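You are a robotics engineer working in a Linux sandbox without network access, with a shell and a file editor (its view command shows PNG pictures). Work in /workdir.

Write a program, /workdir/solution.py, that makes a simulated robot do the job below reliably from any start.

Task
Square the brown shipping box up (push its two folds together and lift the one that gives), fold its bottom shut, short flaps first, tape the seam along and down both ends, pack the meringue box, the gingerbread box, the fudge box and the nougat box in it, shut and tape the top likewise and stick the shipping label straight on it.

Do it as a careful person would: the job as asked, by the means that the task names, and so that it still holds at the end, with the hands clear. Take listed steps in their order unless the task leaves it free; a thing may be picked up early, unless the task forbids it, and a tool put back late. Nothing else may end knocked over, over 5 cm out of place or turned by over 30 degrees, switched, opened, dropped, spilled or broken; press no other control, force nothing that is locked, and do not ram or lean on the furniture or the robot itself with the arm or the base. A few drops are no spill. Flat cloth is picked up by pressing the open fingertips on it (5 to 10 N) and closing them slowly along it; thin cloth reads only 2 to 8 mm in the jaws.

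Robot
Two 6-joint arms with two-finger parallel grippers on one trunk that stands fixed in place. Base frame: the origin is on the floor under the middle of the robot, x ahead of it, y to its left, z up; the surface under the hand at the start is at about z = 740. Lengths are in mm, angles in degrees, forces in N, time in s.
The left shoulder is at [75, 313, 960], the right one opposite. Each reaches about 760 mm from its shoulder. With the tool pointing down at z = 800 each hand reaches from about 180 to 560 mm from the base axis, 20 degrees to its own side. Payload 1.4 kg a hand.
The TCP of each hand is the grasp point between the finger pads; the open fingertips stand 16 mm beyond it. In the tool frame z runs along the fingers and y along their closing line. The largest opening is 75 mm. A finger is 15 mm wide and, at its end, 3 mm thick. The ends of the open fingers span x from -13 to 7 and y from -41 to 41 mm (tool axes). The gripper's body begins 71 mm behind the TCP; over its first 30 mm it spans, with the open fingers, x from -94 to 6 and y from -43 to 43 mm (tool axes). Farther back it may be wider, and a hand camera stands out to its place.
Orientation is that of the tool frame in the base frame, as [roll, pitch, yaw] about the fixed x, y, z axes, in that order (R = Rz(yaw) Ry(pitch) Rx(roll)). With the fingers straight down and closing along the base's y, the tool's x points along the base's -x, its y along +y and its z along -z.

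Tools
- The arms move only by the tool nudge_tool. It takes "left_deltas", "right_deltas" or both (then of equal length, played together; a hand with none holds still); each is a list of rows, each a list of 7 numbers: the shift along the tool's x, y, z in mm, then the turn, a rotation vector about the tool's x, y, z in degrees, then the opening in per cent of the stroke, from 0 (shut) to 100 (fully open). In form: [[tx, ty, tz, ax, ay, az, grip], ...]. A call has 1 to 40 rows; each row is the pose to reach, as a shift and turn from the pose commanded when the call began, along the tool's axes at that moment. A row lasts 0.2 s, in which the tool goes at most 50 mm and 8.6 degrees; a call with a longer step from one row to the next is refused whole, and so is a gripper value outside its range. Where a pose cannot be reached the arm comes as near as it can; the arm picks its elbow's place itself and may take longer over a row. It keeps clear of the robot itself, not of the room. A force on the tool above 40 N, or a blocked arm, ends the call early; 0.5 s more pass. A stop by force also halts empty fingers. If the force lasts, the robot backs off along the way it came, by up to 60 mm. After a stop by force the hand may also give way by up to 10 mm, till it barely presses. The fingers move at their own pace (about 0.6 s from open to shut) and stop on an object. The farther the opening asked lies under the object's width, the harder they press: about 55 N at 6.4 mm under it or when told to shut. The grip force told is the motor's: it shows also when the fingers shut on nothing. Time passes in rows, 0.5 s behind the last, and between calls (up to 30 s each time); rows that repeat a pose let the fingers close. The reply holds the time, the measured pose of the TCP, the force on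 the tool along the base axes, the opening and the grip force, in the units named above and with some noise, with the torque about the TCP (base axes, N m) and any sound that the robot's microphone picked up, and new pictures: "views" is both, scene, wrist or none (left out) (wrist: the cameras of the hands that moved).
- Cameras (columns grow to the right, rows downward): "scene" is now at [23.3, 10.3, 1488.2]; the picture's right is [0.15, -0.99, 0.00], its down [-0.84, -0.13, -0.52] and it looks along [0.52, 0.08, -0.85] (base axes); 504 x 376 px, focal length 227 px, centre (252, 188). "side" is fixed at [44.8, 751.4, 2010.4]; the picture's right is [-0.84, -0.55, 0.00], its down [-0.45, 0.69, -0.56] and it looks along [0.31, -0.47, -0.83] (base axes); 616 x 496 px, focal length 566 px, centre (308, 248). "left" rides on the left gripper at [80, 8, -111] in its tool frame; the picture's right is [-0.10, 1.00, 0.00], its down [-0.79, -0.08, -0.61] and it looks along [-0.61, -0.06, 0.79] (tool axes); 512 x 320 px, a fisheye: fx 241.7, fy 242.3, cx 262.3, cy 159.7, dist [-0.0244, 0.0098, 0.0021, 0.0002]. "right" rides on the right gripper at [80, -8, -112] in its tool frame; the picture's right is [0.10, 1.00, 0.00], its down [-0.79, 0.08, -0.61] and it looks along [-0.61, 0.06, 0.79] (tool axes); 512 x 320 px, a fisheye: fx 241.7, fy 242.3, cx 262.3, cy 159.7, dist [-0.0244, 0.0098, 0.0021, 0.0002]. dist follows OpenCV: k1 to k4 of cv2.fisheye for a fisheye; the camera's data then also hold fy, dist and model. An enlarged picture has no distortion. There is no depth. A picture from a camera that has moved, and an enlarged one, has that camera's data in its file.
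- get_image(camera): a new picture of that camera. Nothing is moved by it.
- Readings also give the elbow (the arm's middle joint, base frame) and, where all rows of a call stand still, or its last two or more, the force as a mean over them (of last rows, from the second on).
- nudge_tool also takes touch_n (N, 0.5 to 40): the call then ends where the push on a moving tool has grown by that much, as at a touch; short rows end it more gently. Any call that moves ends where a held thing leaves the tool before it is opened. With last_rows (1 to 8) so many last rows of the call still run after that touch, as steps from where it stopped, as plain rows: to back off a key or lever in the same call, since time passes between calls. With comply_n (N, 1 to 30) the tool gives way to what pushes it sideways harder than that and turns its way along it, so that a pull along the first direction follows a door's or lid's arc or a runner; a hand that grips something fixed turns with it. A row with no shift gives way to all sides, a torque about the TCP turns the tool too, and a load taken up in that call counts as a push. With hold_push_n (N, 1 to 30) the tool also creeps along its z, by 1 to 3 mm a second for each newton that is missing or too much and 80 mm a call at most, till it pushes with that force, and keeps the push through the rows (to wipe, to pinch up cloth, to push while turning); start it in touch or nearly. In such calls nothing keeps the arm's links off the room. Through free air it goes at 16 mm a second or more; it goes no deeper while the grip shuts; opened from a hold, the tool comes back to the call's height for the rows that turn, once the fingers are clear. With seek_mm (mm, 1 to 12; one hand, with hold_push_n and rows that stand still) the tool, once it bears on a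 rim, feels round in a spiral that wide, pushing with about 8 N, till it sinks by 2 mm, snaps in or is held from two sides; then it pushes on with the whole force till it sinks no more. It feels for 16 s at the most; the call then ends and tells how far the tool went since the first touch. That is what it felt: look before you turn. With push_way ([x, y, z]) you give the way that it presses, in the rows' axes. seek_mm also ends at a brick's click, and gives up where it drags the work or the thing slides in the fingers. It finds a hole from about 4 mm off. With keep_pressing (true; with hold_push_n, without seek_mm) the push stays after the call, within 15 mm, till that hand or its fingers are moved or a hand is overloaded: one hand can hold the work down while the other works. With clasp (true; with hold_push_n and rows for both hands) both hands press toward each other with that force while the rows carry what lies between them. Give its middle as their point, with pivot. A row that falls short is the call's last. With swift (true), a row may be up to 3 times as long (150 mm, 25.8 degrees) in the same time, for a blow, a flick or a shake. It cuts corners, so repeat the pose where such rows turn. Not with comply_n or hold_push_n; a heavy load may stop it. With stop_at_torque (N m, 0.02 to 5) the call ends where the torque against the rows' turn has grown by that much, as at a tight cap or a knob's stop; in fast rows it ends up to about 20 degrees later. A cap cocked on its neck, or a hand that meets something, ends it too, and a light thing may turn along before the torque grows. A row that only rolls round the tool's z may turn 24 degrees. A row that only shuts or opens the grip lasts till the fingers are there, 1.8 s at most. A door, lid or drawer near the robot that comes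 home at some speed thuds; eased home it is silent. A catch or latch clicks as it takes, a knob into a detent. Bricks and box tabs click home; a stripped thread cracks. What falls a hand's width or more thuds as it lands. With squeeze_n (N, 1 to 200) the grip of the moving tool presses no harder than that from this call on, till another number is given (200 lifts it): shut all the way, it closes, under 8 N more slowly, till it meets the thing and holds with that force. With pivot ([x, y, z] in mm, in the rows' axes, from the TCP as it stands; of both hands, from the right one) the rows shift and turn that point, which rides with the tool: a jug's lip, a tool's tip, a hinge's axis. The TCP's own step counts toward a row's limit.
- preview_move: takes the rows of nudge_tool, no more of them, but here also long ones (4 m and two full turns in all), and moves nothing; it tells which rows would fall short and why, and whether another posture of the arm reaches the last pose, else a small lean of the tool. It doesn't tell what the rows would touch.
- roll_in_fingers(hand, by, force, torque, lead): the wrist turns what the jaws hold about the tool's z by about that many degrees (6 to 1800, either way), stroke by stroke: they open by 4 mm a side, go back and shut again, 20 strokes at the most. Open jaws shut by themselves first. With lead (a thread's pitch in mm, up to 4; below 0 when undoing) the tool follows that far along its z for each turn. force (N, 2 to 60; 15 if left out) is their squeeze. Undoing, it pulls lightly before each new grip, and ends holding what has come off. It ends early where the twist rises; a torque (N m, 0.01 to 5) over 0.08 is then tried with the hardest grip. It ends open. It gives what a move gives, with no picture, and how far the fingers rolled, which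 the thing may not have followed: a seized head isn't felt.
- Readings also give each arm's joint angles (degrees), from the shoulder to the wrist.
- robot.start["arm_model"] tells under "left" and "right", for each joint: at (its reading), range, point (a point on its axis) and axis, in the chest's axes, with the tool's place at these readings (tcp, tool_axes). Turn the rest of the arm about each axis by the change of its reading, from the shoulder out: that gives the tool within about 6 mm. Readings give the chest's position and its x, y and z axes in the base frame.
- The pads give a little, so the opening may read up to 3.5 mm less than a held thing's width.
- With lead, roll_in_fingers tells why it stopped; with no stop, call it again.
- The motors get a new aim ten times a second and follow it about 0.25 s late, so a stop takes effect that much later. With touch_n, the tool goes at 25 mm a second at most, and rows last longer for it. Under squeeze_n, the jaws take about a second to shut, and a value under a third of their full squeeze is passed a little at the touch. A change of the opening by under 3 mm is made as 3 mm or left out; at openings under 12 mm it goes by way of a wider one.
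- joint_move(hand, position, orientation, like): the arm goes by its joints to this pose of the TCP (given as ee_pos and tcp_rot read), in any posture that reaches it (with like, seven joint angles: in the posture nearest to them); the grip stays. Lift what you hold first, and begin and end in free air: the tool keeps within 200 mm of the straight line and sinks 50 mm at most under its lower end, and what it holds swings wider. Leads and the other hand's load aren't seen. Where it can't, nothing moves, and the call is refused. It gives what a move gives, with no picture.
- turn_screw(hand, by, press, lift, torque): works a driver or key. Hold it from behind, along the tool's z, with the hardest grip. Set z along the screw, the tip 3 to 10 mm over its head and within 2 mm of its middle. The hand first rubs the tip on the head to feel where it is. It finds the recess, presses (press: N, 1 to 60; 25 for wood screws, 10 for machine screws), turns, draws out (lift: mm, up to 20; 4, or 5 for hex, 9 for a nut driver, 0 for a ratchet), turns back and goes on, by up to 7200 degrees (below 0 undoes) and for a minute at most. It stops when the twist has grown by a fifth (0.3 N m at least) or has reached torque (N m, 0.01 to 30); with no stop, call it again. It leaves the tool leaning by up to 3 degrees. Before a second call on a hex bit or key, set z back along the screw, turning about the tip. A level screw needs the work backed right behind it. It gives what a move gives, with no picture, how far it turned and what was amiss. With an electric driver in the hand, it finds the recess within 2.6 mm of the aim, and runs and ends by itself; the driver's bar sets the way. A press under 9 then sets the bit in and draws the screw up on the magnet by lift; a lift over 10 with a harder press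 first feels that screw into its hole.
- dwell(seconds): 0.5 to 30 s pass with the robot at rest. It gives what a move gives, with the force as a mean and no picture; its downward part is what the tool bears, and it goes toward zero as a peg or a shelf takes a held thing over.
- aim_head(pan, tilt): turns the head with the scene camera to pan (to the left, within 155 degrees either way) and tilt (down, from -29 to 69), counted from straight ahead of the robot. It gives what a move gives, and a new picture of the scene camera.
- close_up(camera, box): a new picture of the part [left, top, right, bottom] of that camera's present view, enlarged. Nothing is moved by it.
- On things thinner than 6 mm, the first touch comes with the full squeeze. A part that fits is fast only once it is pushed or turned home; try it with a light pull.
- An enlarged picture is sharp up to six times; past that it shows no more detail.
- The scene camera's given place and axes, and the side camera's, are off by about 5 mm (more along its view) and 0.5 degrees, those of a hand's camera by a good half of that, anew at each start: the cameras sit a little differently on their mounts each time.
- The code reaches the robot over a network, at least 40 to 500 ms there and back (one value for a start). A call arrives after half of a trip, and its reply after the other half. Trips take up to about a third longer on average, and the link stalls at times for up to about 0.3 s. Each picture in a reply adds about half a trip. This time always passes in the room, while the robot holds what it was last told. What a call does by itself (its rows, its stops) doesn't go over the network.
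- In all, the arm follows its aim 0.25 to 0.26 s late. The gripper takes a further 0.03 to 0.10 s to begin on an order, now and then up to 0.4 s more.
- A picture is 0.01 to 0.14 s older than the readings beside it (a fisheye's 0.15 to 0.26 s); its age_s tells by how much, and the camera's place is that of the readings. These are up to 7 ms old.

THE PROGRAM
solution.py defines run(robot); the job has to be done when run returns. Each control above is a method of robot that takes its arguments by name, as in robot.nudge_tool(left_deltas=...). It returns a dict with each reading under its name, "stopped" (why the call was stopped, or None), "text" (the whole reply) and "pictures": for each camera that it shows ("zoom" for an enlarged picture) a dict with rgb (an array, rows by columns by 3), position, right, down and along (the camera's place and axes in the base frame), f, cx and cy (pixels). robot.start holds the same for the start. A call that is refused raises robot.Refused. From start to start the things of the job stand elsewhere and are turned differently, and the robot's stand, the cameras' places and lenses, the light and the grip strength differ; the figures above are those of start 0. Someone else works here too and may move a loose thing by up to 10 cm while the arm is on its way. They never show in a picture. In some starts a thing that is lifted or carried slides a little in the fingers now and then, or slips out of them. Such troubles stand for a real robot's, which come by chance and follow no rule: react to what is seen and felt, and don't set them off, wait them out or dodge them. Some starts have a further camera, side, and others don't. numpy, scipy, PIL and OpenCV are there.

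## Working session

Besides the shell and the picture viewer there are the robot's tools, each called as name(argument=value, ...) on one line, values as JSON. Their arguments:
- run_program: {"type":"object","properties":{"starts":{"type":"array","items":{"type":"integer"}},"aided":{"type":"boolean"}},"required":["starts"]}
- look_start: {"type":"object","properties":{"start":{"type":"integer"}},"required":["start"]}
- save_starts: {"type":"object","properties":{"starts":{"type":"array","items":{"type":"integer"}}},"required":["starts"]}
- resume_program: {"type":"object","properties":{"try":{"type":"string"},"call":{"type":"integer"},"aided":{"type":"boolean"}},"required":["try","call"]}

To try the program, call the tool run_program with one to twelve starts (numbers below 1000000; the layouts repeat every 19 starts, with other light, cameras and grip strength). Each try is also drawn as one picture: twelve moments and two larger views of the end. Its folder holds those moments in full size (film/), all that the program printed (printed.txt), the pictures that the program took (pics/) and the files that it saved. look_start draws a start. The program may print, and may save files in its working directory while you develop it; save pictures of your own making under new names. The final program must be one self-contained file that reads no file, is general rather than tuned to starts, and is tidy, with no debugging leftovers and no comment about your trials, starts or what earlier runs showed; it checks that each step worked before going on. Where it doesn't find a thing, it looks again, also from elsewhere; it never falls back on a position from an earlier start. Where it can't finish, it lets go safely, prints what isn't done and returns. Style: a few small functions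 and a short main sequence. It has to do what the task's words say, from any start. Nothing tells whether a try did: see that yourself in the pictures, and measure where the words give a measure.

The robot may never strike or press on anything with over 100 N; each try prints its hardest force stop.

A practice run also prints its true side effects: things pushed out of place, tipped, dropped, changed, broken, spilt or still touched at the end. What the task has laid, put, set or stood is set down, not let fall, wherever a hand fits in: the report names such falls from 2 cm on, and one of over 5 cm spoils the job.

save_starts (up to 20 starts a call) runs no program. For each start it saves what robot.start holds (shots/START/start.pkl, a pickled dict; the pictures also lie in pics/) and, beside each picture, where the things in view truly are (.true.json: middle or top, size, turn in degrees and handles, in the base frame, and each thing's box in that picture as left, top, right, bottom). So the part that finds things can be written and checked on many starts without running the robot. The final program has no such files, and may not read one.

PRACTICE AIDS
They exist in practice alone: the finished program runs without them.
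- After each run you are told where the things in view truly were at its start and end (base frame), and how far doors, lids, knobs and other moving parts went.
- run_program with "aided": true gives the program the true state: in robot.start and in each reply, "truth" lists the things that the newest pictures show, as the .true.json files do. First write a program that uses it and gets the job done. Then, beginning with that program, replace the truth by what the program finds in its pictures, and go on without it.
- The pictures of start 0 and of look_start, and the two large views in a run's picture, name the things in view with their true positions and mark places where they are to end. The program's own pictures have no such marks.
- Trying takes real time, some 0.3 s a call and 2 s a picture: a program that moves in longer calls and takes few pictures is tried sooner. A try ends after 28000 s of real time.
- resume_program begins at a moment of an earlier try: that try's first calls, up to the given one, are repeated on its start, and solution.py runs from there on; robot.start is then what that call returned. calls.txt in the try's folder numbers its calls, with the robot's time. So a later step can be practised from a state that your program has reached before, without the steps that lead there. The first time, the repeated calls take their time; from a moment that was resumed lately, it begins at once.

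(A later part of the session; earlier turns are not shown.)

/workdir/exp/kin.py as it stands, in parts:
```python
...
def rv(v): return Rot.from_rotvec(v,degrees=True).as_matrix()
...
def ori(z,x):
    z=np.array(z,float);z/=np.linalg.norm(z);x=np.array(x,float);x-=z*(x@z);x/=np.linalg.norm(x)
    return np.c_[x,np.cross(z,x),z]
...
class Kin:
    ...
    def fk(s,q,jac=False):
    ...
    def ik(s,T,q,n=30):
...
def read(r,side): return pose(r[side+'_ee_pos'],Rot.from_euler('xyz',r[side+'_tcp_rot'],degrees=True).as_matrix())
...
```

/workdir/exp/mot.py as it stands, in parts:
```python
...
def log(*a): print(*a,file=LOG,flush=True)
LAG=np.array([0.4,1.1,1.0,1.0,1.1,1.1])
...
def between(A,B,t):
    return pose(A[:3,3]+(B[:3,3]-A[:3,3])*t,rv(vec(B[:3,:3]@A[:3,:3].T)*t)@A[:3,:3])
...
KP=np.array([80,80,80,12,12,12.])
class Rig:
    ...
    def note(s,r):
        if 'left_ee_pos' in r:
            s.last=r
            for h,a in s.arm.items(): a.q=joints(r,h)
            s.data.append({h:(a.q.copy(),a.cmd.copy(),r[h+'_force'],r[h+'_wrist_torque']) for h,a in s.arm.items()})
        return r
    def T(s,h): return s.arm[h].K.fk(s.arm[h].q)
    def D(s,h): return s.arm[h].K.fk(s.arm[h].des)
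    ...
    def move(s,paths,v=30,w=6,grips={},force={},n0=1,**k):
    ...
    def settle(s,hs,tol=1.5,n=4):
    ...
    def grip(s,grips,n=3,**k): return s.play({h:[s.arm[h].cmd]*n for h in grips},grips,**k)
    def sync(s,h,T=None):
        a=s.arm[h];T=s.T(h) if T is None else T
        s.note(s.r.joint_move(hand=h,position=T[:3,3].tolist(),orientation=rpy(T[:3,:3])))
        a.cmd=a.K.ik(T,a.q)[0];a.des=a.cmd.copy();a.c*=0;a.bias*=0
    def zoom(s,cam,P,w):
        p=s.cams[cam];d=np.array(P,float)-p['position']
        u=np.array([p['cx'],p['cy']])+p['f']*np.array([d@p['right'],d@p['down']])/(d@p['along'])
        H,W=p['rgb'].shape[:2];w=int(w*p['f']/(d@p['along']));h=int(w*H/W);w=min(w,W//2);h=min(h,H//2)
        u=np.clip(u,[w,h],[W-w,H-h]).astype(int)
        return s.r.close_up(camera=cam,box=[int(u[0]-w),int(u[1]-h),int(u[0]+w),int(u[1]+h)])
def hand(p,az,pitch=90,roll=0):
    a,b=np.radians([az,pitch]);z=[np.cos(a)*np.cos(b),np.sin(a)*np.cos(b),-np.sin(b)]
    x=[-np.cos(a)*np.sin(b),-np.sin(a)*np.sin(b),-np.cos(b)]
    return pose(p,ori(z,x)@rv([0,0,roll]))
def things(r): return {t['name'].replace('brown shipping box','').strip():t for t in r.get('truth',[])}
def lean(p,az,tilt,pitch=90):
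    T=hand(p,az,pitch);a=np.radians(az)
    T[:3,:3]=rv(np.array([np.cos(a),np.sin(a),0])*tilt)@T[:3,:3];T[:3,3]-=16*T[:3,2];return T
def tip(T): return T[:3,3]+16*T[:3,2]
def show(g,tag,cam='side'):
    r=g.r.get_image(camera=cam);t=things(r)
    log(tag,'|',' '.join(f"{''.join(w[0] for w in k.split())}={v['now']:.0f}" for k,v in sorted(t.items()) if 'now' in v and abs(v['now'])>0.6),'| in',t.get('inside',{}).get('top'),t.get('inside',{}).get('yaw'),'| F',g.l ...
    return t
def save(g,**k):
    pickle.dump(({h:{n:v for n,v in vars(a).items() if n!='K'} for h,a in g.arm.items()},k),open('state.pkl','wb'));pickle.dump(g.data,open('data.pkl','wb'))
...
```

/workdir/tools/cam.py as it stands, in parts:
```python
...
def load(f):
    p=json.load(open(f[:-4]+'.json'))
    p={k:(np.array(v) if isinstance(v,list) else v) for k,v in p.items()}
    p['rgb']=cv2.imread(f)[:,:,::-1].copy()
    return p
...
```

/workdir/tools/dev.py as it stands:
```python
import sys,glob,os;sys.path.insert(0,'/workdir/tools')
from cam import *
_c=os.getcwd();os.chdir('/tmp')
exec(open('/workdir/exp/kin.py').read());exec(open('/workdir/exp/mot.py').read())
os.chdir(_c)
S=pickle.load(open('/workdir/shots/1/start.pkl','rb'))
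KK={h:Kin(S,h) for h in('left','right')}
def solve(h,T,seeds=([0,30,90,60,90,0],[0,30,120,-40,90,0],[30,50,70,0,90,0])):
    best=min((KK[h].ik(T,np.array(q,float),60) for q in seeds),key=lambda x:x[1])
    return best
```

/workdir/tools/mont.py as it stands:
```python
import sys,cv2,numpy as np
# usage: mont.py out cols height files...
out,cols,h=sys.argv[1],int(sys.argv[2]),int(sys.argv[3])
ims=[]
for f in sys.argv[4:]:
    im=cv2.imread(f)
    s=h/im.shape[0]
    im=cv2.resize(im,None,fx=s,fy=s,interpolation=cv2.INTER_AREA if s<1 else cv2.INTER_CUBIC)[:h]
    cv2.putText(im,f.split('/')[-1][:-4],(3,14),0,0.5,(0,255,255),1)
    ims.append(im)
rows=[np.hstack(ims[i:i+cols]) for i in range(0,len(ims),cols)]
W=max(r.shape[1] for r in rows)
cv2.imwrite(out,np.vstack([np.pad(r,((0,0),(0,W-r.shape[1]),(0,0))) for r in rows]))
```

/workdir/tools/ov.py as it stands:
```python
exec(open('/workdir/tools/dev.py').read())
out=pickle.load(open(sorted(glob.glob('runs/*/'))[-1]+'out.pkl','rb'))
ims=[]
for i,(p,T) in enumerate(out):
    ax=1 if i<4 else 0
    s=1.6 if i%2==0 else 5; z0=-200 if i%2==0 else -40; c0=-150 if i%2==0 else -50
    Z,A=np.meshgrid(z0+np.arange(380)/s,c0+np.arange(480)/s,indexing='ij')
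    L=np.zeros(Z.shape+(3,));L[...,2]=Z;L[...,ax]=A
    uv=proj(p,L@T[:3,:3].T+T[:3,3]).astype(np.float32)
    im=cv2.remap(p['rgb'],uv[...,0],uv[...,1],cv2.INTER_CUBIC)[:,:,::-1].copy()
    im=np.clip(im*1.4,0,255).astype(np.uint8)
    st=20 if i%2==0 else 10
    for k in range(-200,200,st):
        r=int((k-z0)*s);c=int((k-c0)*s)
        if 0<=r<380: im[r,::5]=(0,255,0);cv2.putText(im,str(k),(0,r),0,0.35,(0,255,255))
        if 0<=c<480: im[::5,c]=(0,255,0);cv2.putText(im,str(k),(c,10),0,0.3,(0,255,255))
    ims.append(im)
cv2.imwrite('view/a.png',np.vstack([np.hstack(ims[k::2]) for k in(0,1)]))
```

run_program(starts=[1])

```text
start 1: the program ran to its end; ended at 39 s after 30 calls; force stops 0; side effects: none; picture: runs/011_start1/film.png
truly, at the start (base frame, mm): meringue box middle [409.0, 337.0, 761.0], turned -169.0 degrees; brown shipping box inside top [433.0, 180.0, 823.0], turned -90.0 degrees; gingerbread box middle [401.0, 509.0, 757.0], turned -46.0 degrees; fudge box middle [491.0, -370.0, 755.0], turned 93.0 degrees; nougat box middle [379.0, -408.0, 754.0], turned 130.0 degrees; shipping label middle [583.0, 400.0, 815.0], turned -90.0 degrees; short toadstool stem middle [448.0, -570.0, 777.0], turned -90.0 degrees; tall toadstool stem middle [498.0, -620.0, 788.0], turned -90.0 degrees; chocolate fir middle [548.0, -570.0, 795.0], turned -90.0 degrees; red tape gun middle [486.0, -204.0, 769.0], turned -2.0 degrees; short toadstool stem middle [448.0, -670.0, 777.0], turned -90.0 degrees; chocolate fir middle [548.0, -620.0, 795.0], turned -90.0 degrees; cake pillar middle [598.0, -570.0, 801.0], turned -90.0 degrees; drying block middle [523.0, -645.0, 754.0], turned -90.0 degrees; chocolate fir middle [548.0, -670.0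, 795.0], turned -90.0 degrees; cake pillar middle [598.0, -620.0, 801.0], turned -90.0 degrees
truly, at the end (base frame, mm): meringue box middle [409.0, 337.0, 761.0], turned -169.0 degrees; brown shipping box inside top [433.0, 180.0, 823.0], turned -90.0 degrees; gingerbread box middle [401.0, 509.0, 757.0], turned -46.0 degrees; fudge box middle [491.0, -370.0, 755.0], turned 93.0 degrees; nougat box middle [379.0, -408.0, 754.0], turned 130.0 degrees; shipping label middle [583.0, 400.0, 815.0], turned -90.0 degrees; brown shipping box back wall middle [478.0, 20.0, 751.0], turned to 178.0 degrees (shut 90.0, open 0.0); brown shipping box right wall middle [478.0, -10.0, 745.0], turned to 2.0 degrees (shut 90.0, open 0.0); brown shipping box back bottom flap middle [387.0, 20.0, 751.0], turned to 0.0 degrees (shut 90.0, open 0.0); brown shipping box right bottom flap middle [391.0, -10.0, 745.0], turned to -0.0 degrees (shut 90.0, open 0.0); brown shipping box back top flap middle [569.0, 20.0, 751.0], turned to 0.0 degrees (shut 90.0, open 0.0); brown shipping box right top flap middle [565.0, -10.0, 745.0], turned to -0.0 degrees (shut 90.0, open 0.0); red tape gun middle [486.0, -204.0, 769.0], turned -2.0 degrees; brown shipping box front bottom flap middle [387.0, 180.0, 742.0], turned to 0.0 degrees (shut 90.0, open 0.0); brown shipping box front top flap middle [569.0, 180.0, 742.0], turned to 0.0 degrees (shut 90.0, open 0.0); brown shipping box left wall middle [478.0, 210.0, 748.0], turned to 2.0 degrees (shut 90.0, open 0.0)
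truly, parts that move: brown shipping box back wall turns from 90 (shut) to 0 (open) degrees: 178 at the start, 178 to 178 on the way, 178 at the end; brown shipping box right wall turns from 90 (shut) to 0 (open) degrees: 2 at the start, 2 to 2 on the way, 2 at the end; brown shipping box back bottom flap turns from 90 (shut) to 0 (open) degrees: 0 at the start, 0 to 0 on the way, 0 at the end; brown shipping box right bottom flap turns from 90 (shut) to 0 (open) degrees: -0 at the start, -0 to -0 on the way, -0 at the end; brown shipping box back top flap turns from 90 (shut) to 0 (open) degrees: 0 at the start, 0 to 0 on the way, 0 at the end; brown shipping box right top flap turns from 90 (shut) to 0 (open) degrees: -0 at the start, -0 to -0 on the way, -0 at the end; brown shipping box front bottom flap turns from 90 (shut) to 0 (open) degrees: 0 at the start, 0 to 0 on the way, 0 at the end; brown shipping box left wall turns from 90 (shut) to 0 (open) degrees: 2 at the start, 2 to 2 on the way, 2 at the end
```

```bash
cd /workdir; rm -f view/a.png; d=$(ls -d runs/*/ | tail -1); cat $d/log.txt | cut -c1-250|head; python3 tools/ov.py
```

```text
settled right 3 [-0.7  0.1  1.1] [ 0.  -0.2  0.1  0.  -0.1 -0. ] bias [-0.  -0.4  0.   0.5 -0.  -0.3]
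settled right 1 [0.4 0.1 1.4] [ 0.  -0.2 -0.1  0.3  0.1  0.1] bias [-0.  -0.6  0.   0.1  0.2 -0.3]
UNREACH right 1 7 5 [ 21.7  22.7 133.1 -88.   45.7 -70.6]
UNREACH right 1 8 8 [ 21.8  23.7 133.  -88.   45.8 -76.7]
UNREACH right 1 9 11 [ 21.9  24.7 132.9 -88.   45.9 -82.8]
UNREACH right 1 10 14 [ 22.   25.8 132.7 -88.   45.9 -88.8]
UNREACH right 1 11 17 [ 22.   26.9 132.4 -88.   45.9 -94.8]
UNREACH right 1 12 20 [  21.9   28.   132.   -88.    45.8 -100.8]
UNREACH right 1 13 22 [  21.8   29.1  131.5  -88.    45.7 -106.7]
UNREACH right 1 14 24 [  21.6   30.2  130.9  -88.    45.6 -112.6]
```

View /workdir/view/a.png

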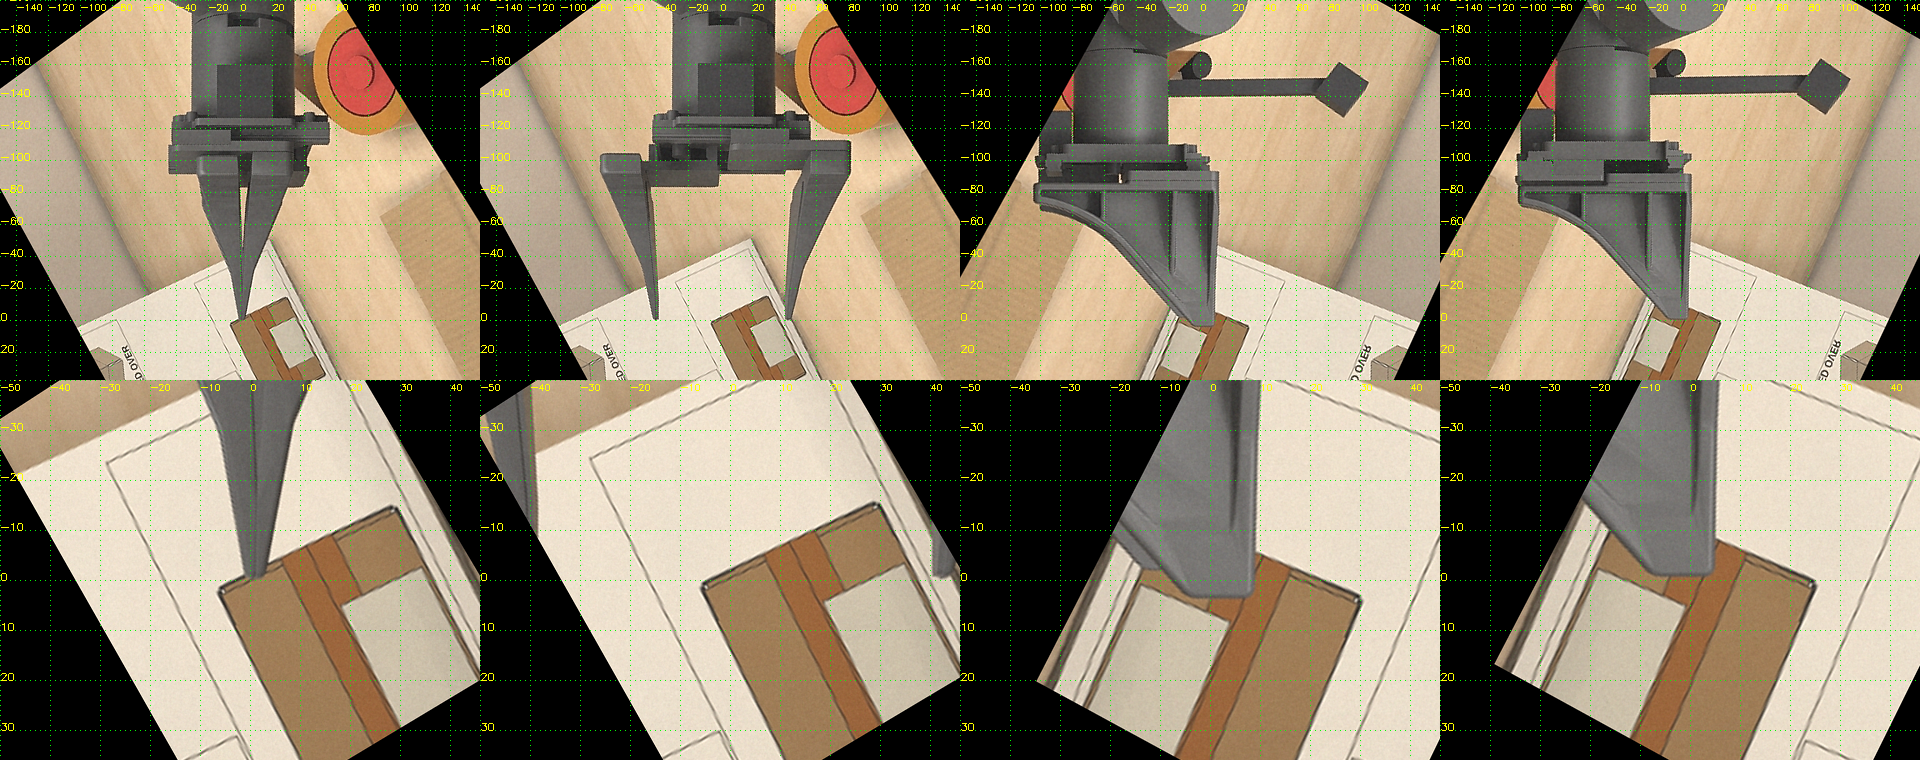

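```bash
cd /workdir; sed -i "s/{v\['now'\]:.0f}/{v['now']:.1f}/" exp/mot.py; cat > exp/e3.py <<'E'
def run(robot):
    g=Rig(robot)
    for h in('left','right'): g.sync(h)
    X=470
    L=lambda y,z,t=22: lean([X,y,z],0,-t,70)
    R=lambda y,z,t=22: lean([X,y,z],0,t,70)
    g.move({'left':L(300,850),'right':R(-103,850)},grips={'left':0,'right':0})
    g.move({'left':L(300,765),'right':R(-103,765)});g.settle(['left','right'])
    g.move({'left':L(300,722),'right':R(-103,722)},v=5)
    zl,zr=tip(g.T('left'))[2],tip(g.T('right'))[2];log(zl,zr)
    for dl,dr in((3,8),(3,10),(3,6),(1,8),(5,8)):
        g.move({'left':L(300,zl+dl+8),'right':R(-103,zr+dr+8)},v=5)
        g.move({'left':L(298,zl+dl),'right':R(-100,zr+dr)},v=5);g.settle(['left','right'],tol=1)
        g.move({'left':L(290,zl+dl),'right':R(-90,zr+dr)},force={'left':[0,-8,0],'right':[0,8,0]},n0=4);t=show(g,(dl,dr))
        g.move({'left':L(290,zl+dl),'right':R(-90,zr+dr+10)},force={'left':[0,-25,-2],'right':[0,25,3]},n0=6);t=show(g,(dl,dr))
        if t['left wall']['now']>5: break
        g.move({'left':L(290,zl+dl),'right':R(-90,zr+dr)},force={'left':[0,0,0],'right':[0,0,0]},n0=6)
    g.zoom('scene',[X,100,760],300)
    g.zoom('scene',[X,-90,760],70);g.zoom('side',[X,290,760],100)
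    save(g,zl=zl,zr=zr)
E
cat exp/kin.py exp/mot.py exp/e3.py > solution.py
```

```text
(no output)
```

run_program(starts=[1], aided=true)

```text
start 1: the program ran to its end; ended at 89 s after 67 calls; force stops 0; side effects: order left bottom is still touched; picture: runs/012_start1/film.png
truly, at the start (base frame, mm): meringue box middle [409.0, 337.0, 761.0], turned -169.0 degrees; brown shipping box inside top [433.0, 180.0, 823.0], turned -90.0 degrees; gingerbread box middle [401.0, 509.0, 757.0], turned -46.0 degrees; fudge box middle [491.0, -370.0, 755.0], turned 93.0 degrees; nougat box middle [379.0, -408.0, 754.0], turned 130.0 degrees; shipping label middle [583.0, 400.0, 815.0], turned -90.0 degrees; short toadstool stem middle [448.0, -570.0, 777.0], turned -90.0 degrees; tall toadstool stem middle [498.0, -620.0, 788.0], turned -90.0 degrees; chocolate fir middle [548.0, -570.0, 795.0], turned -90.0 degrees; red tape gun middle [486.0, -204.0, 769.0], turned -2.0 degrees; short toadstool stem middle [448.0, -670.0, 777.0], turned -90.0 degrees; chocolate fir middle [548.0, -620.0, 795.0], turned -90.0 degrees; cake pillar middle [598.0, -570.0, 801.0], turned -90.0 degrees; drying block middle [523.0, -645.0, 754.0], turned -90.0 degrees; chocolate fir middle [548.0, -670.0, 795.0], turned -90.0 degrees; cake pillar middle [598.0, -620.0, 801.0], turned -90.0 degrees
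truly, at the end (base frame, mm): meringue box middle [416.0, 381.0, 761.0], turned 176.0 degrees; brown shipping box inside top [473.0, 240.0, 823.0], turned -97.0 degrees; gingerbread box middle [401.0, 509.0, 757.0], turned -46.0 degrees; fudge box middle [491.0, -370.0, 755.0], turned 93.0 degrees; nougat box middle [379.0, -408.0, 754.0], turned 130.0 degrees; shipping label middle [583.0, 400.0, 815.0], turned -90.0 degrees; brown shipping box left bottom flap middle [434.0, 275.0, 748.0], turned to 0.4 degrees (shut 90.0, open 0.0); brown shipping box front bottom flap middle [427.0, 246.0, 742.0], turned to 0.0 degrees (shut 90.0, open 0.0); brown shipping box left wall middle [521.0, 264.0, 748.0], turned to 2.0 degrees (shut 90.0, open 0.0); brown shipping box right wall middle [493.0, 45.0, 745.0], turned to 2.0 degrees (shut 90.0, open 0.0); red tape gun middle [486.0, -204.0, 769.0], turned -2.0 degrees; brown shipping box right bottom flap middle [407.0, 57.0, 745.0], turned to -0.0 degrees (shut 90.0, open 0.0); brown shipping box back wall middle [497.0, 76.0, 751.0], turned to 178.0 degrees (shut 90.0, open 0.0); brown shipping box left top flap middle [608.0, 253.0, 748.0], turned to 0.0 degrees (shut 90.0, open 0.0); brown shipping box front top flap middle [608.0, 223.0, 742.0], turned to 0.0 degrees (shut 90.0, open 0.0); brown shipping box back bottom flap middle [407.0, 87.0, 751.0], turned to 0.0 degrees (shut 90.0, open 0.0)
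truly, parts that move: brown shipping box left wall turns from 90 (shut) to 0 (open) degrees: 2 at the start, 2 to 2 on the way, 2 at the end; brown shipping box right wall turns from 90 (shut) to 0 (open) degrees: 2 at the start, 2 to 2 on the way, 2 at the end; brown shipping box left bottom flap turns from 90 (shut) to 0 (open) degrees: 0 at the start, 0 to 0.4 on the way, 0.4 at the end; brown shipping box right bottom flap turns from 90 (shut) to 0 (open) degrees: -0 at the start, -0 to -0 on the way, -0 at the end; brown shipping box back wall turns from 90 (shut) to 0 (open) degrees: 178 at the start, 178 to 178 on the way, 178 at the end; brown shipping box left top flap turns from 90 (shut) to 0 (open) degrees: 0 at the start, 0 to 0 on the way, 0 at the end; brown shipping box front bottom flap turns from 90 (shut) to 0 (open) degrees: 0 at the start, 0 to 0 on the way, 0 at the end; brown shipping box back bottom flap turns from 90 (shut) to 0 (open) degrees: 0 at the start, 0 to 0 on the way, 0 at the end
```

```bash
cd /workdir; d=$(ls -d runs/*/ | tail -1); grep -v settled $d/log.txt | cut -c1-250; python3 tools/mont.py view/a.png 3 340 $d/pics/*zoom.png
```

```text
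747.122683910528 731.2417692050263
(3, 8) | bw=178.0 lw=2.0 rw=2.0 | in [436.0, 200.0, 823.0] -91.0 | F [2.7, 1.2, 1.7] [-5.0, -3.3, 0.4] tips [462.1 259.8 752.5] [470.3 -51.3 755.6]
(3, 8) | bw=178.0 lw=2.0 rw=2.0 | in [436.0, 200.0, 823.0] -91.0 | F [0.1, 1.5, 3.8] [-0.6, -1.1, -4.2] tips [433.3 189.5 770.9] [453.   26.7 810.9]
(3, 10) | bw=178.0 lw=2.0 rw=2.0 | in [447.0, 230.0, 823.0] -93.0 | F [0.7, 1.5, 2.2] [-2.6, -1.2, -1.8] tips [464.2 254.6 756.4] [463.4 -57.3 752.3]
(3, 10) | bw=178.0 lw=2.0 rw=2.0 | in [447.0, 230.0, 823.0] -93.0 | F [-0.5, 1.3, 4.1] [-0.6, -1.1, -3.9] tips [434.4 185.6 772.9] [455.8  27.5 818.5]
(3, 6) | bw=178.0 lw=2.0 rw=2.0 | in [442.0, 212.0, 823.0] -93.0 | F [5.1, 3.6, 0.2] [-6.7, -2.8, 3.3] tips [461.9 267.6 750.7] [471.6 -54.9 751.8]
(3, 6) | bw=178.0 lw=2.0 rw=2.0 | in [436.0, 198.0, 823.0] -90.0 | F [2.1, 1.5, 0.8] [0.6, -0.8, -5.1] tips [424.8 194.6 765.4] [457.6  28.  812. ]
(1, 8) | bw=178.0 lw=2.0 rw=2.0 | in [454.0, 201.0, 823.0] -94.0 | F [0.1, 2.2, 5.6] [-4.1, -2.2, -1.1] tips [466.7 261.1 750.2] [464.  -56.  750.6]
(1, 8) | bw=178.0 lw=2.0 rw=2.0 | in [452.0, 193.0, 823.0] -93.0 | F [-0.2, 2.1, 2.9] [0.1, 0.3, -3.9] tips [430.1 188.5 760.4] [456.9  27.6 815.7]
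(5, 8) | bw=178.0 lw=2.0 rw=2.0 | in [473.0, 239.0, 823.0] -97.0 | F [5.6, 2.4, -1.2] [-3.2, -0.8, -0.9] tips [465.  267.7 754. ] [464.  -55.  752.6]
(5, 8) | bw=178.0 lw=2.0 rw=2.0 | in [473.0, 239.0, 823.0] -97.0 | F [3.4, 0.9, 0.6] [1.3, -0.4, -3.7] tips [439.4 196.5 771.6] [456.   28.7 819.7]
```

```bash
cd /workdir
cat > exp/e5.py <<'E'
def run(robot):
    g=Rig(robot);out=[];h='right'
    g.sync(h);t=things(robot.start)['fudge box'];c=t['centre']
    az=(t['yaw']+90)%180-90
    if az<-60: az+=180
    g.move({h:hand([c[0],c[1],860],az)});g.move({h:hand([c[0],c[1],762],az)});g.settle([h]);g.grip({h:0},6)
    g.move({h:hand([c[0],c[1],950],az)})
    rng=np.random.default_rng(0);a=g.arm[h];n=0
    while n<45:
        T=hand([rng.uniform(330,560),rng.uniform(-330,120),rng.uniform(860,1100)],rng.uniform(-20,80),rng.uniform(15,100),rng.uniform(-90,90))
        q=a.des;ok=True
        for s in np.linspace(0,1,8):
            B=between(g.D(h),T,s);q,e=a.K.ik(B,q);ok&=e<0.5 and (q>a.K.lim[:,0]+4).all() and (q<a.K.lim[:,1]-4).all() and 25<q[4]<155 and (B@[90,0,-130,1])[2]>850
        if not ok: continue
        r=g.move({h:T});n+=1;t0=things(r).get('fudge box')
        r=robot.get_image(camera='side');t=things(r).get('fudge box')
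        if not t: t=things(robot.get_image(camera='scene')).get('fudge box')
        if n<4: log(t0,t)
        if t: out.append((a.q.copy(),a.cmd.copy(),a.c.copy(),t))
    pickle.dump((out,robot.start),open('out.pkl','wb'))
E
cat exp/kin.py exp/mot.py exp/e5.py > solution.py
```

```text
(no output)
```

run_program(starts=[1,20,39], aided=true)

```text
start 1: the program ran to its end; ended at 203 s after 97 calls; force stops 0; side effects: order fudge is still touched; picture: runs/013_start1/film.png
truly, at the start (base frame, mm): meringue box middle [409.0, 337.0, 761.0], turned -169.0 degrees; brown shipping box inside top [433.0, 180.0, 823.0], turned -90.0 degrees; gingerbread box middle [401.0, 509.0, 757.0], turned -46.0 degrees; fudge box middle [491.0, -370.0, 755.0], turned 93.0 degrees; nougat box middle [379.0, -408.0, 754.0], turned 130.0 degrees; shipping label middle [583.0, 400.0, 815.0], turned -90.0 degrees; short toadstool stem middle [448.0, -570.0, 777.0], turned -90.0 degrees; tall toadstool stem middle [498.0, -620.0, 788.0], turned -90.0 degrees; chocolate fir middle [548.0, -570.0, 795.0], turned -90.0 degrees; red tape gun middle [486.0, -204.0, 769.0], turned -2.0 degrees; short toadstool stem middle [448.0, -670.0, 777.0], turned -90.0 degrees; chocolate fir middle [548.0, -620.0, 795.0], turned -90.0 degrees; cake pillar middle [598.0, -570.0, 801.0], turned -90.0 degrees; drying block middle [523.0, -645.0, 754.0], turned -90.0 degrees; chocolate fir middle [548.0, -670.0, 795.0], turned -90.0 degrees; cake pillar middle [598.0, -620.0, 801.0], turned -90.0 degrees
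truly, at the end (base frame, mm): meringue box middle [409.0, 337.0, 761.0], turned -169.0 degrees; brown shipping box inside top [433.0, 180.0, 823.0], turned -90.0 degrees; gingerbread box middle [401.0, 509.0, 757.0], turned -46.0 degrees; fudge box middle [374.0, -38.0, 1047.0], turned 119.0 degrees; nougat box middle [379.0, -408.0, 754.0], turned 130.0 degrees; shipping label middle [583.0, 400.0, 815.0], turned -90.0 degrees; brown shipping box back bottom flap middle [387.0, 20.0, 751.0], turned to 0.0 degrees (shut 90.0, open 0.0); brown shipping box right bottom flap middle [391.0, -10.0, 745.0], turned to -0.0 degrees (shut 90.0, open 0.0); brown shipping box back wall middle [478.0, 20.0, 751.0], turned to 178.0 degrees (shut 90.0, open 0.0); brown shipping box right wall middle [478.0, -10.0, 745.0], turned to 2.0 degrees (shut 90.0, open 0.0); red tape gun middle [486.0, -204.0, 769.0], turned -2.0 degrees; brown shipping box right top flap middle [565.0, -10.0, 745.0], turned to -0.0 degrees (shut 90.0, open 0.0); brown shipping box back top flap middle [569.0, 20.0, 751.0], turned to 0.0 degrees (shut 90.0, open 0.0); brown shipping box front bottom flap middle [387.0, 180.0, 742.0], turned to 0.0 degrees (shut 90.0, open 0.0); brown shipping box left bottom flap middle [391.0, 210.0, 748.0], turned to 0.0 degrees (shut 90.0, open 0.0); brown shipping box left wall middle [478.0, 210.0, 748.0], turned to 2.0 degrees (shut 90.0, open 0.0)
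truly, parts that move: brown shipping box right bottom flap turns from 90 (shut) to 0 (open) degrees: -0 at the start, -0 to -0 on the way, -0 at the end; brown shipping box back bottom flap turns from 90 (shut) to 0 (open) degrees: 0 at the start, 0 to 0 on the way, 0 at the end; brown shipping box right wall turns from 90 (shut) to 0 (open) degrees: 2 at the start, 2 to 2 on the way, 2 at the end; brown shipping box back wall turns from 90 (shut) to 0 (open) degrees: 178 at the start, 178 to 178 on the way, 178 at the end; brown shipping box right top flap turns from 90 (shut) to 0 (open) degrees: -0 at the start, -0 to -0 on the way, -0 at the end; brown shipping box back top flap turns from 90 (shut) to 0 (open) degrees: 0 at the start, 0 to 0 on the way, 0 at the end; brown shipping box front bottom flap turns from 90 (shut) to 0 (open) degrees: 0 at the start, 0 to 0 on the way, 0 at the end; brown shipping box left bottom flap turns from 90 (shut) to 0 (open) degrees: 0 at the start, 0 to 0 on the way, 0 at the end

start 20: the program ran to its end; ended at 208 s after 97 calls; force stops 0; side effects: order fudge is still touched; picture: runs/013_start20/film.png
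truly, at the start (base frame, mm): brown shipping box middle [478.0, 180.0, 742.0], turned -90.0 degrees; meringue box middle [409.0, 337.0, 761.0], turned -169.0 degrees; brown shipping box inside top [433.0, 180.0, 823.0], turned -90.0 degrees; gingerbread box middle [401.0, 509.0, 757.0], turned -46.0 degrees; fudge box middle [491.0, -370.0, 755.0], turned 93.0 degrees; nougat box middle [379.0, -408.0, 754.0], turned 131.0 degrees; shipping label middle [583.0, 400.0, 815.0], turned -90.0 degrees; short toadstool stem middle [448.0, -570.0, 777.0], turned -90.0 degrees; tall toadstool stem middle [498.0, -620.0, 788.0], turned -90.0 degrees; chocolate fir middle [548.0, -570.0, 795.0], turned -90.0 degrees; red tape gun middle [487.0, -203.0, 769.0], turned -2.0 degrees; short toadstool stem middle [448.0, -670.0, 777.0], turned -90.0 degrees; chocolate fir middle [548.0, -620.0, 795.0], turned -90.0 degrees; cake pillar middle [598.0, -570.0, 801.0], turned -90.0 degrees; drying block middle [523.0, -645.0, 754.0], turned -90.0 degrees; chocolate fir middle [548.0, -670.0, 795.0], turned -90.0 degrees
truly, at the end (base frame, mm): brown shipping box middle [478.0, 180.0, 742.0], turned -90.0 degrees; meringue box middle [409.0, 337.0, 761.0], turned -169.0 degrees; brown shipping box inside top [433.0, 180.0, 823.0], turned -90.0 degrees; gingerbread box middle [401.0, 509.0, 757.0], turned -46.0 degrees; fudge box middle [367.0, -35.0, 1053.0], turned 120.0 degrees; nougat box middle [379.0, -408.0, 754.0], turned 131.0 degrees; shipping label middle [583.0, 400.0, 815.0], turned -90.0 degrees; brown shipping box back bottom flap middle [387.0, 20.0, 751.0], turned to 0.0 degrees (shut 90.0, open 0.0); brown shipping box right bottom flap middle [391.0, -10.0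, 745.0], turned to -0.0 degrees (shut 90.0, open 0.0); brown shipping box back wall middle [478.0, 20.0, 751.0], turned to 178.0 degrees (shut 90.0, open 0.0); brown shipping box right wall middle [478.0, -10.0, 745.0], turned to 2.0 degrees (shut 90.0, open 0.0); red tape gun middle [487.0, -203.0, 769.0], turned -2.0 degrees; brown shipping box right top flap middle [565.0, -10.0, 745.0], turned to -0.0 degrees (shut 90.0, open 0.0); brown shipping box back top flap middle [569.0, 20.0, 751.0], turned to 0.0 degrees (shut 90.0, open 0.0); brown shipping box front bottom flap middle [387.0, 180.0, 742.0], turned to 0.0 degrees (shut 90.0, open 0.0); brown shipping box left bottom flap middle [391.0, 210.0, 748.0], turned to 0.0 degrees (shut 90.0, open 0.0)
truly, parts that move: brown shipping box right bottom flap turns from 90 (shut) to 0 (open) degrees: -0 at the start, -0 to -0 on the way, -0 at the end; brown shipping box back bottom flap turns from 90 (shut) to 0 (open) degrees: 0 at the start, 0 to 0 on the way, 0 at the end; brown shipping box right wall turns from 90 (shut) to 0 (open) degrees: 2 at the start, 2 to 2 on the way, 2 at the end; brown shipping box back wall turns from 90 (shut) to 0 (open) degrees: 178 at the start, 178 to 178 on the way, 178 at the end; brown shipping box back top flap turns from 90 (shut) to 0 (open) degrees: 0 at the start, 0 to 0 on the way, 0 at the end; brown shipping box front bottom flap turns from 90 (shut) to 0 (open) degrees: 0 at the start, 0 to 0 on the way, 0 at the end; brown shipping box left bottom flap turns from 90 (shut) to 0 (open) degrees: 0 at the start, 0 to 0 on the way, 0 at the end; brown shipping box left wall turns from 90 (shut) to 0 (open) degrees: 2 at the start, 2 to 2 on the way, 2 at the end

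start 39: the program ran to its end; ended at 169 s after 97 calls; force stops 0; side effects: order fudge is still touched; picture: runs/013_start39/film.png
truly, at the start (base frame, mm): brown shipping box middle [478.0, 180.0, 742.0], turned -90.0 degrees; meringue box middle [409.0, 337.0, 761.0], turned -169.0 degrees; brown shipping box inside top [433.0, 180.0, 823.0], turned -90.0 degrees; gingerbread box middle [401.0, 509.0, 757.0], turned -46.0 degrees; fudge box middle [491.0, -370.0, 755.0], turned 93.0 degrees; nougat box middle [379.0, -408.0, 754.0], turned 130.0 degrees; shipping label middle [583.0, 400.0, 815.0], turned -90.0 degrees; short toadstool stem middle [448.0, -570.0, 777.0], turned -90.0 degrees; brown shipping box left bottom flap middle [391.0, 210.0, 748.0], turned to 0.0 degrees (shut 90.0, open 0.0); brown shipping box front bottom flap middle [387.0, 180.0, 742.0], turned to 0.0 degrees (shut 90.0, open 0.0); brown shipping box left wall middle [478.0, 210.0, 748.0], turned to 2.0 degrees (shut 90.0, open 0.0); tall toadstool stem middle [498.0, -620.0, 788.0], turned -90.0 degrees; chocolate fir middle [548.0, -570.0, 795.0], turned -90.0 degrees; red tape gun middle [486.0, -204.0, 769.0], turned -2.0 degrees; short toadstool stem middle [448.0, -670.0, 777.0], turned -90.0 degrees; chocolate fir middle [548.0, -620.0, 795.0], turned -90.0 degrees
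truly, at the end (base frame, mm): brown shipping box middle [478.0, 180.0, 742.0], turned -90.0 degrees; meringue box middle [409.0, 337.0, 761.0], turned -169.0 degrees; brown shipping box inside top [433.0, 180.0, 823.0], turned -90.0 degrees; gingerbread box middle [401.0, 509.0, 757.0], turned -46.0 degrees; fudge box middle [367.0, -28.0, 1053.0], turned 120.0 degrees; nougat box middle [379.0, -408.0, 754.0], turned 130.0 degrees; shipping label middle [583.0, 400.0, 815.0], turned -90.0 degrees; brown shipping box left bottom flap middle [391.0, 210.0, 748.0], turned to 0.0 degrees (shut 90.0, open 0.0); brown shipping box front bottom flap middle [387.0, 180.0, 742.0], turned to 0.0 degrees (shut 90.0, open 0.0); brown shipping box back bottom flap middle [387.0, 20.0, 751.0], turned to 0.0 degrees (shut 90.0, open 0.0); brown shipping box right bottom flap middle [391.0, -10.0, 745.0], turned to -0.0 degrees (shut 90.0, open 0.0); brown shipping box left wall middle [478.0, 210.0, 748.0], turned to 2.0 degrees (shut 90.0, open 0.0); brown shipping box back wall middle [478.0, 20.0, 751.0], turned to 178.0 degrees (shut 90.0, open 0.0); brown shipping box right wall middle [478.0, -10.0, 745.0], turned to 2.0 degrees (shut 90.0, open 0.0); red tape gun middle [486.0, -204.0, 769.0], turned -2.0 degrees; brown shipping box back top flap middle [569.0, 20.0, 751.0], turned to 0.0 degrees (shut 90.0, open 0.0)
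truly, parts that move: brown shipping box left bottom flap turns from 90 (shut) to 0 (open) degrees: 0 at the start, 0 to 0 on the way, 0 at the end; brown shipping box front bottom flap turns from 90 (shut) to 0 (open) degrees: 0 at the start, 0 to 0 on the way, 0 at the end; brown shipping box left wall turns from 90 (shut) to 0 (open) degrees: 2 at the start, 2 to 2 on the way, 2 at the end; brown shipping box right bottom flap turns from 90 (shut) to 0 (open) degrees: -0 at the start, -0 to -0 on the way, -0 at the end; brown shipping box back bottom flap turns from 90 (shut) to 0 (open) degrees: 0 at the start, 0 to 0 on the way, 0 at the end; brown shipping box right wall turns from 90 (shut) to 0 (open) degrees: 2 at the start, 2 to 2 on the way, 2 at the end; brown shipping box back wall turns from 90 (shut) to 0 (open) degrees: 178 at the start, 178 to 178 on the way, 178 at the end; brown shipping box right top flap turns from 90 (shut) to 0 (open) degrees: -0 at the start, -0 to -0 on the way, -0 at the end
```

```bash
cd /workdir; head -4 runs/013_start1/log.txt | cut -c1-400; cat > tools/fit.py <<'E'
exec(open('/workdir/tools/dev.py').read())
from scipy.optimize import least_squares
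np.set_printoptions(precision=2)
def grav(K,q):
    T,Jm,P=K.fk(q,True);A=Jm[3:].T
    ms=[(1.4,(P[1]+P[2])/2,2),(1.0,(P[2]+P[3])/2,3),(0.45,(P[3]+P[4])/2,4),(0.4,P[5]+30*T[:3,2]*0,5),(0.75,(T@[-38,0,-95,1])[:3],6)]
    tau=np.zeros(6)
    for m,c,n in ms:
        for j in range(n): tau[j]+=A[j]@np.cross((c-P[j])/1000,[0,0,-9.81*m])
    return tau
sets=[]
for d in sorted(glob.glob('runs/013*')):
    out,st=pickle.load(open(d+'/out.pkl','rb'));K=Kin(st,'right')
    sets.append((K,np.array([o[0] for o in out]),np.array([grav(K,o[0]) for o in out]),np.array([o[3]['centre'] for o in out]),np.array([o[2] for o in out])/LAG,np.array([[o[3]['yaw'],o[3]['tilt']] for o in out])))
def res(x,S,mode):
    K,Q,G,P,C,YT=S;r=[]
    for q,g,p,c,yt in zip(Q,G,P,C,YT):
        dq=x[:6].copy()
        if 'c' in mode: dq+=x[12:18]*g
        if 'b' in mode: dq+=x[18:24]*np.tanh(g/0.1)
        if 'd' in mode: dq+=x[24:30]*c
        T=K.fk(q+dq);R=T[:3,:3]@rv(x[9:12])@ori([0,0,-1],[1,0,0])
        yaw=np.degrees(np.arctan2(R[1,0],R[0,0]));tilt=np.degrees(np.arccos(R[2,2]))
        r+=[*((T@np.r_[x[6:9],1])[:3]-p),(((yaw-yt[0])+90)%180-90)*np.hypot(R[0,0],R[1,0])*0.7,(tilt-yt[1])*0.7]
    return np.r_[r,x[:6]*0.1,x[12:]*0.3]
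for S in sets:
    print('--')
    for mode in('','c','cb','cbd'):
        f=least_squares(res,np.zeros(30),args=(S,mode),loss='soft_l1');x=f.x;r=f.fun[:5*len(S[1])].reshape(-1,5)
        print(mode,'rms',np.sqrt((r**2).mean(0)),'off',x[:6],'tool',x[6:9],*(('c',x[12:18]) if mode else ()),*(('b',x[18:24]) if 'b' in mode else ()),*(('d',x[24:]) if 'd' in mode else ()))
print(sets[0][2].min(0),sets[0][2].max(0))
E
python3 tools/fit.py
```

```text
settled right 2 [-0.   0.8 -1. ] [ 0.1  0.1  0.  -0.1 -0.1  0.3] bias [-0.   0.5 -0.3  0.1  0.  -0. ]
{'name': 'fudge box', 'centre': [396.0, -137.0, 859.0], 'size': [75.0, 45.0, 30.0], 'yaw': -34.0, 'tilt': 20, 'foot_top_z': [830.0, 888.0]} {'name': 'fudge box', 'centre': [398.0, -136.0, 859.0], 'size': [75.0, 45.0, 30.0], 'yaw': -36.0, 'tilt': 21, 'foot_top_z': [830.0, 888.0]}
{'name': 'fudge box', 'centre': [483.0, -148.0, 889.0], 'size': [75.0, 45.0, 30.0], 'yaw': 90.0, 'tilt': 30, 'foot_top_z': [854.0, 924.0]} {'name': 'fudge box', 'centre': [482.0, -148.0, 888.0], 'size': [75.0, 45.0, 30.0], 'yaw': 91.0, 'tilt': 30, 'foot_top_z': [854.0, 923.0]}
{'name': 'fudge box', 'centre': [463.0, -177.0, 951.0], 'size': [75.0, 45.0, 30.0], 'yaw': 36.0, 'tilt': 56, 'foot_top_z': [906.0, 995.0]} {'name': 'fudge box', 'centre': [462.0, -175.0, 953.0], 'size': [75.0, 45.0, 30.0], 'yaw': 35.0, 'tilt': 57, 'foot_top_z': [908.0, 997.0]}
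--
 rms [3.84 4.65 6.27 0.92 1.1 ] off [-0.14 -1.45  0.97 -1.03 -1.64  0.  ] tool [5.74 2.44 8.59]
c rms [3.61 4.74 5.36 0.81 0.92] off [-0.12 -5.51 -0.04 -1.96 -1.68  0.  ] tool [ 5.86  1.43 12.4 ] c [-0.    0.27  0.55 -1.03  2.77  0.21]
cb rms [3.45 4.65 5.41 0.77 0.92] off [-0.16 -4.89  0.08 -1.46 -1.78  0.  ] tool [ 5.47  1.36 12.26] c [-0.    0.26  0.52 -0.66  6.7   0.08] b [ 0.   -0.5   0.01 -0.8  -1.26  0.77]
cbd rms [3.1  3.87 4.68 0.69 0.8 ] off [-0.27 -4.62  1.2  -2.88 -2.33  0.  ] tool [ 5.97  0.63 12.33] c [0.   0.22 0.35 0.25 6.06 0.03] b [ 0.   -0.47  0.13 -0.65 -0.61  0.38] d [ 0.08 -0.02 -0.22  0.58  0.72  0.6 ]
--
 rms [3.81 4.17 6.12 0.79 1.01] off [ 0.07 -1.47  1.32 -1.51 -1.49 -0.  ] tool [0.59 1.6  4.06]
c rms [3.28 4.42 5.2  0.73 0.91] off [-0.08 -5.15  2.51 -2.06 -2.01 -0.  ] tool [1.32 1.17 8.03] c [-0.    0.25  0.09 -0.86  2.72  0.34]
cb rms [3.34 4.3  5.15 0.7  0.89] off [-0.08 -4.51  2.06 -1.95 -2.02 -0.01] tool [1.15 1.04 7.75] c [-0.    0.24  0.11 -0.78  5.49  0.11] b [-0.   -0.46  0.22 -0.11 -0.88  1.09]
cbd rms [3.38 3.33 4.97 0.64 0.81] off [-0.1  -4.91  3.03 -3.34 -2.35 -0.  ] tool [ 0.81 -0.32  8.6 ] c [-0.    0.26  0.    0.07  4.51  0.11] b [-0.   -0.49  0.32 -0.02  0.06  1.2 ] d [ 0.08 -0.06 -0.14  0.7   0.74  0.63]
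--
 rms [2.49 3.99 5.65 0.78 1.48] off [-0.02 -1.31  1.17 -1.44 -1.8   0.  ] tool [-3.11  2.17  4.21]
c rms [2.16 4.23 4.53 0.73 1.37] off [-0.17 -4.81  2.98 -2.11 -2.48 -0.  ] tool [-2.62  1.44  7.5 ] c [-0.    0.25 -0.05 -0.75  3.27  0.99]
cb rms [2.19 4.13 4.53 0.7  1.34] off [-0.17 -4.31  2.67 -2.11 -2.43 -0.01] tool [-2.38  1.51  7.44] c [ 0.    0.25 -0.06 -0.79  4.01  0.22] b [-0.   -0.44  0.29  0.05 -0.28  2.67]
cbd rms [2.57 3.53 4.33 0.73 1.23] off [-0.2  -4.63  3.65 -3.41 -2.58 -0.  ] tool [-2.79  1.03  7.75] c [-0.    0.25 -0.15 -0.17  3.06  0.11] b [-0.   -0.47  0.38  0.22  0.48  1.16] d [ 0.09 -0.02 -0.11  0.32  0.59  0.09]
[ 0.    3.07  4.55 -0.39 -0.3  -0.04] [ 0.   12.35  6.61  1.55  0.46  0.04]
```

```bash
cd /workdir; python3 - <<'E'
s=open('exp/e5.py').read()
a=s.index("        r=g.move({h:T});n+=1");b=s.index("    pickle.dump")
s=s[:a]+'''        r=g.move({h:T});n+=1
        r=g.note(robot.dwell(seconds=1.0));t=things(r).get('fudge box')
        if t: out.append((a.q.copy(),a.cmd.copy(),a.c.copy(),t))
'''+s[b:].replace('n<45','n<90')
s=s.replace('n<45','n<90')
open('exp/e5.py','w').write(s)
E
cat exp/kin.py exp/mot.py exp/e5.py > solution.py; sed -i "s/runs\/013\*/runs\/014*/" tools/fit.py
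```

```text
(no output)
```

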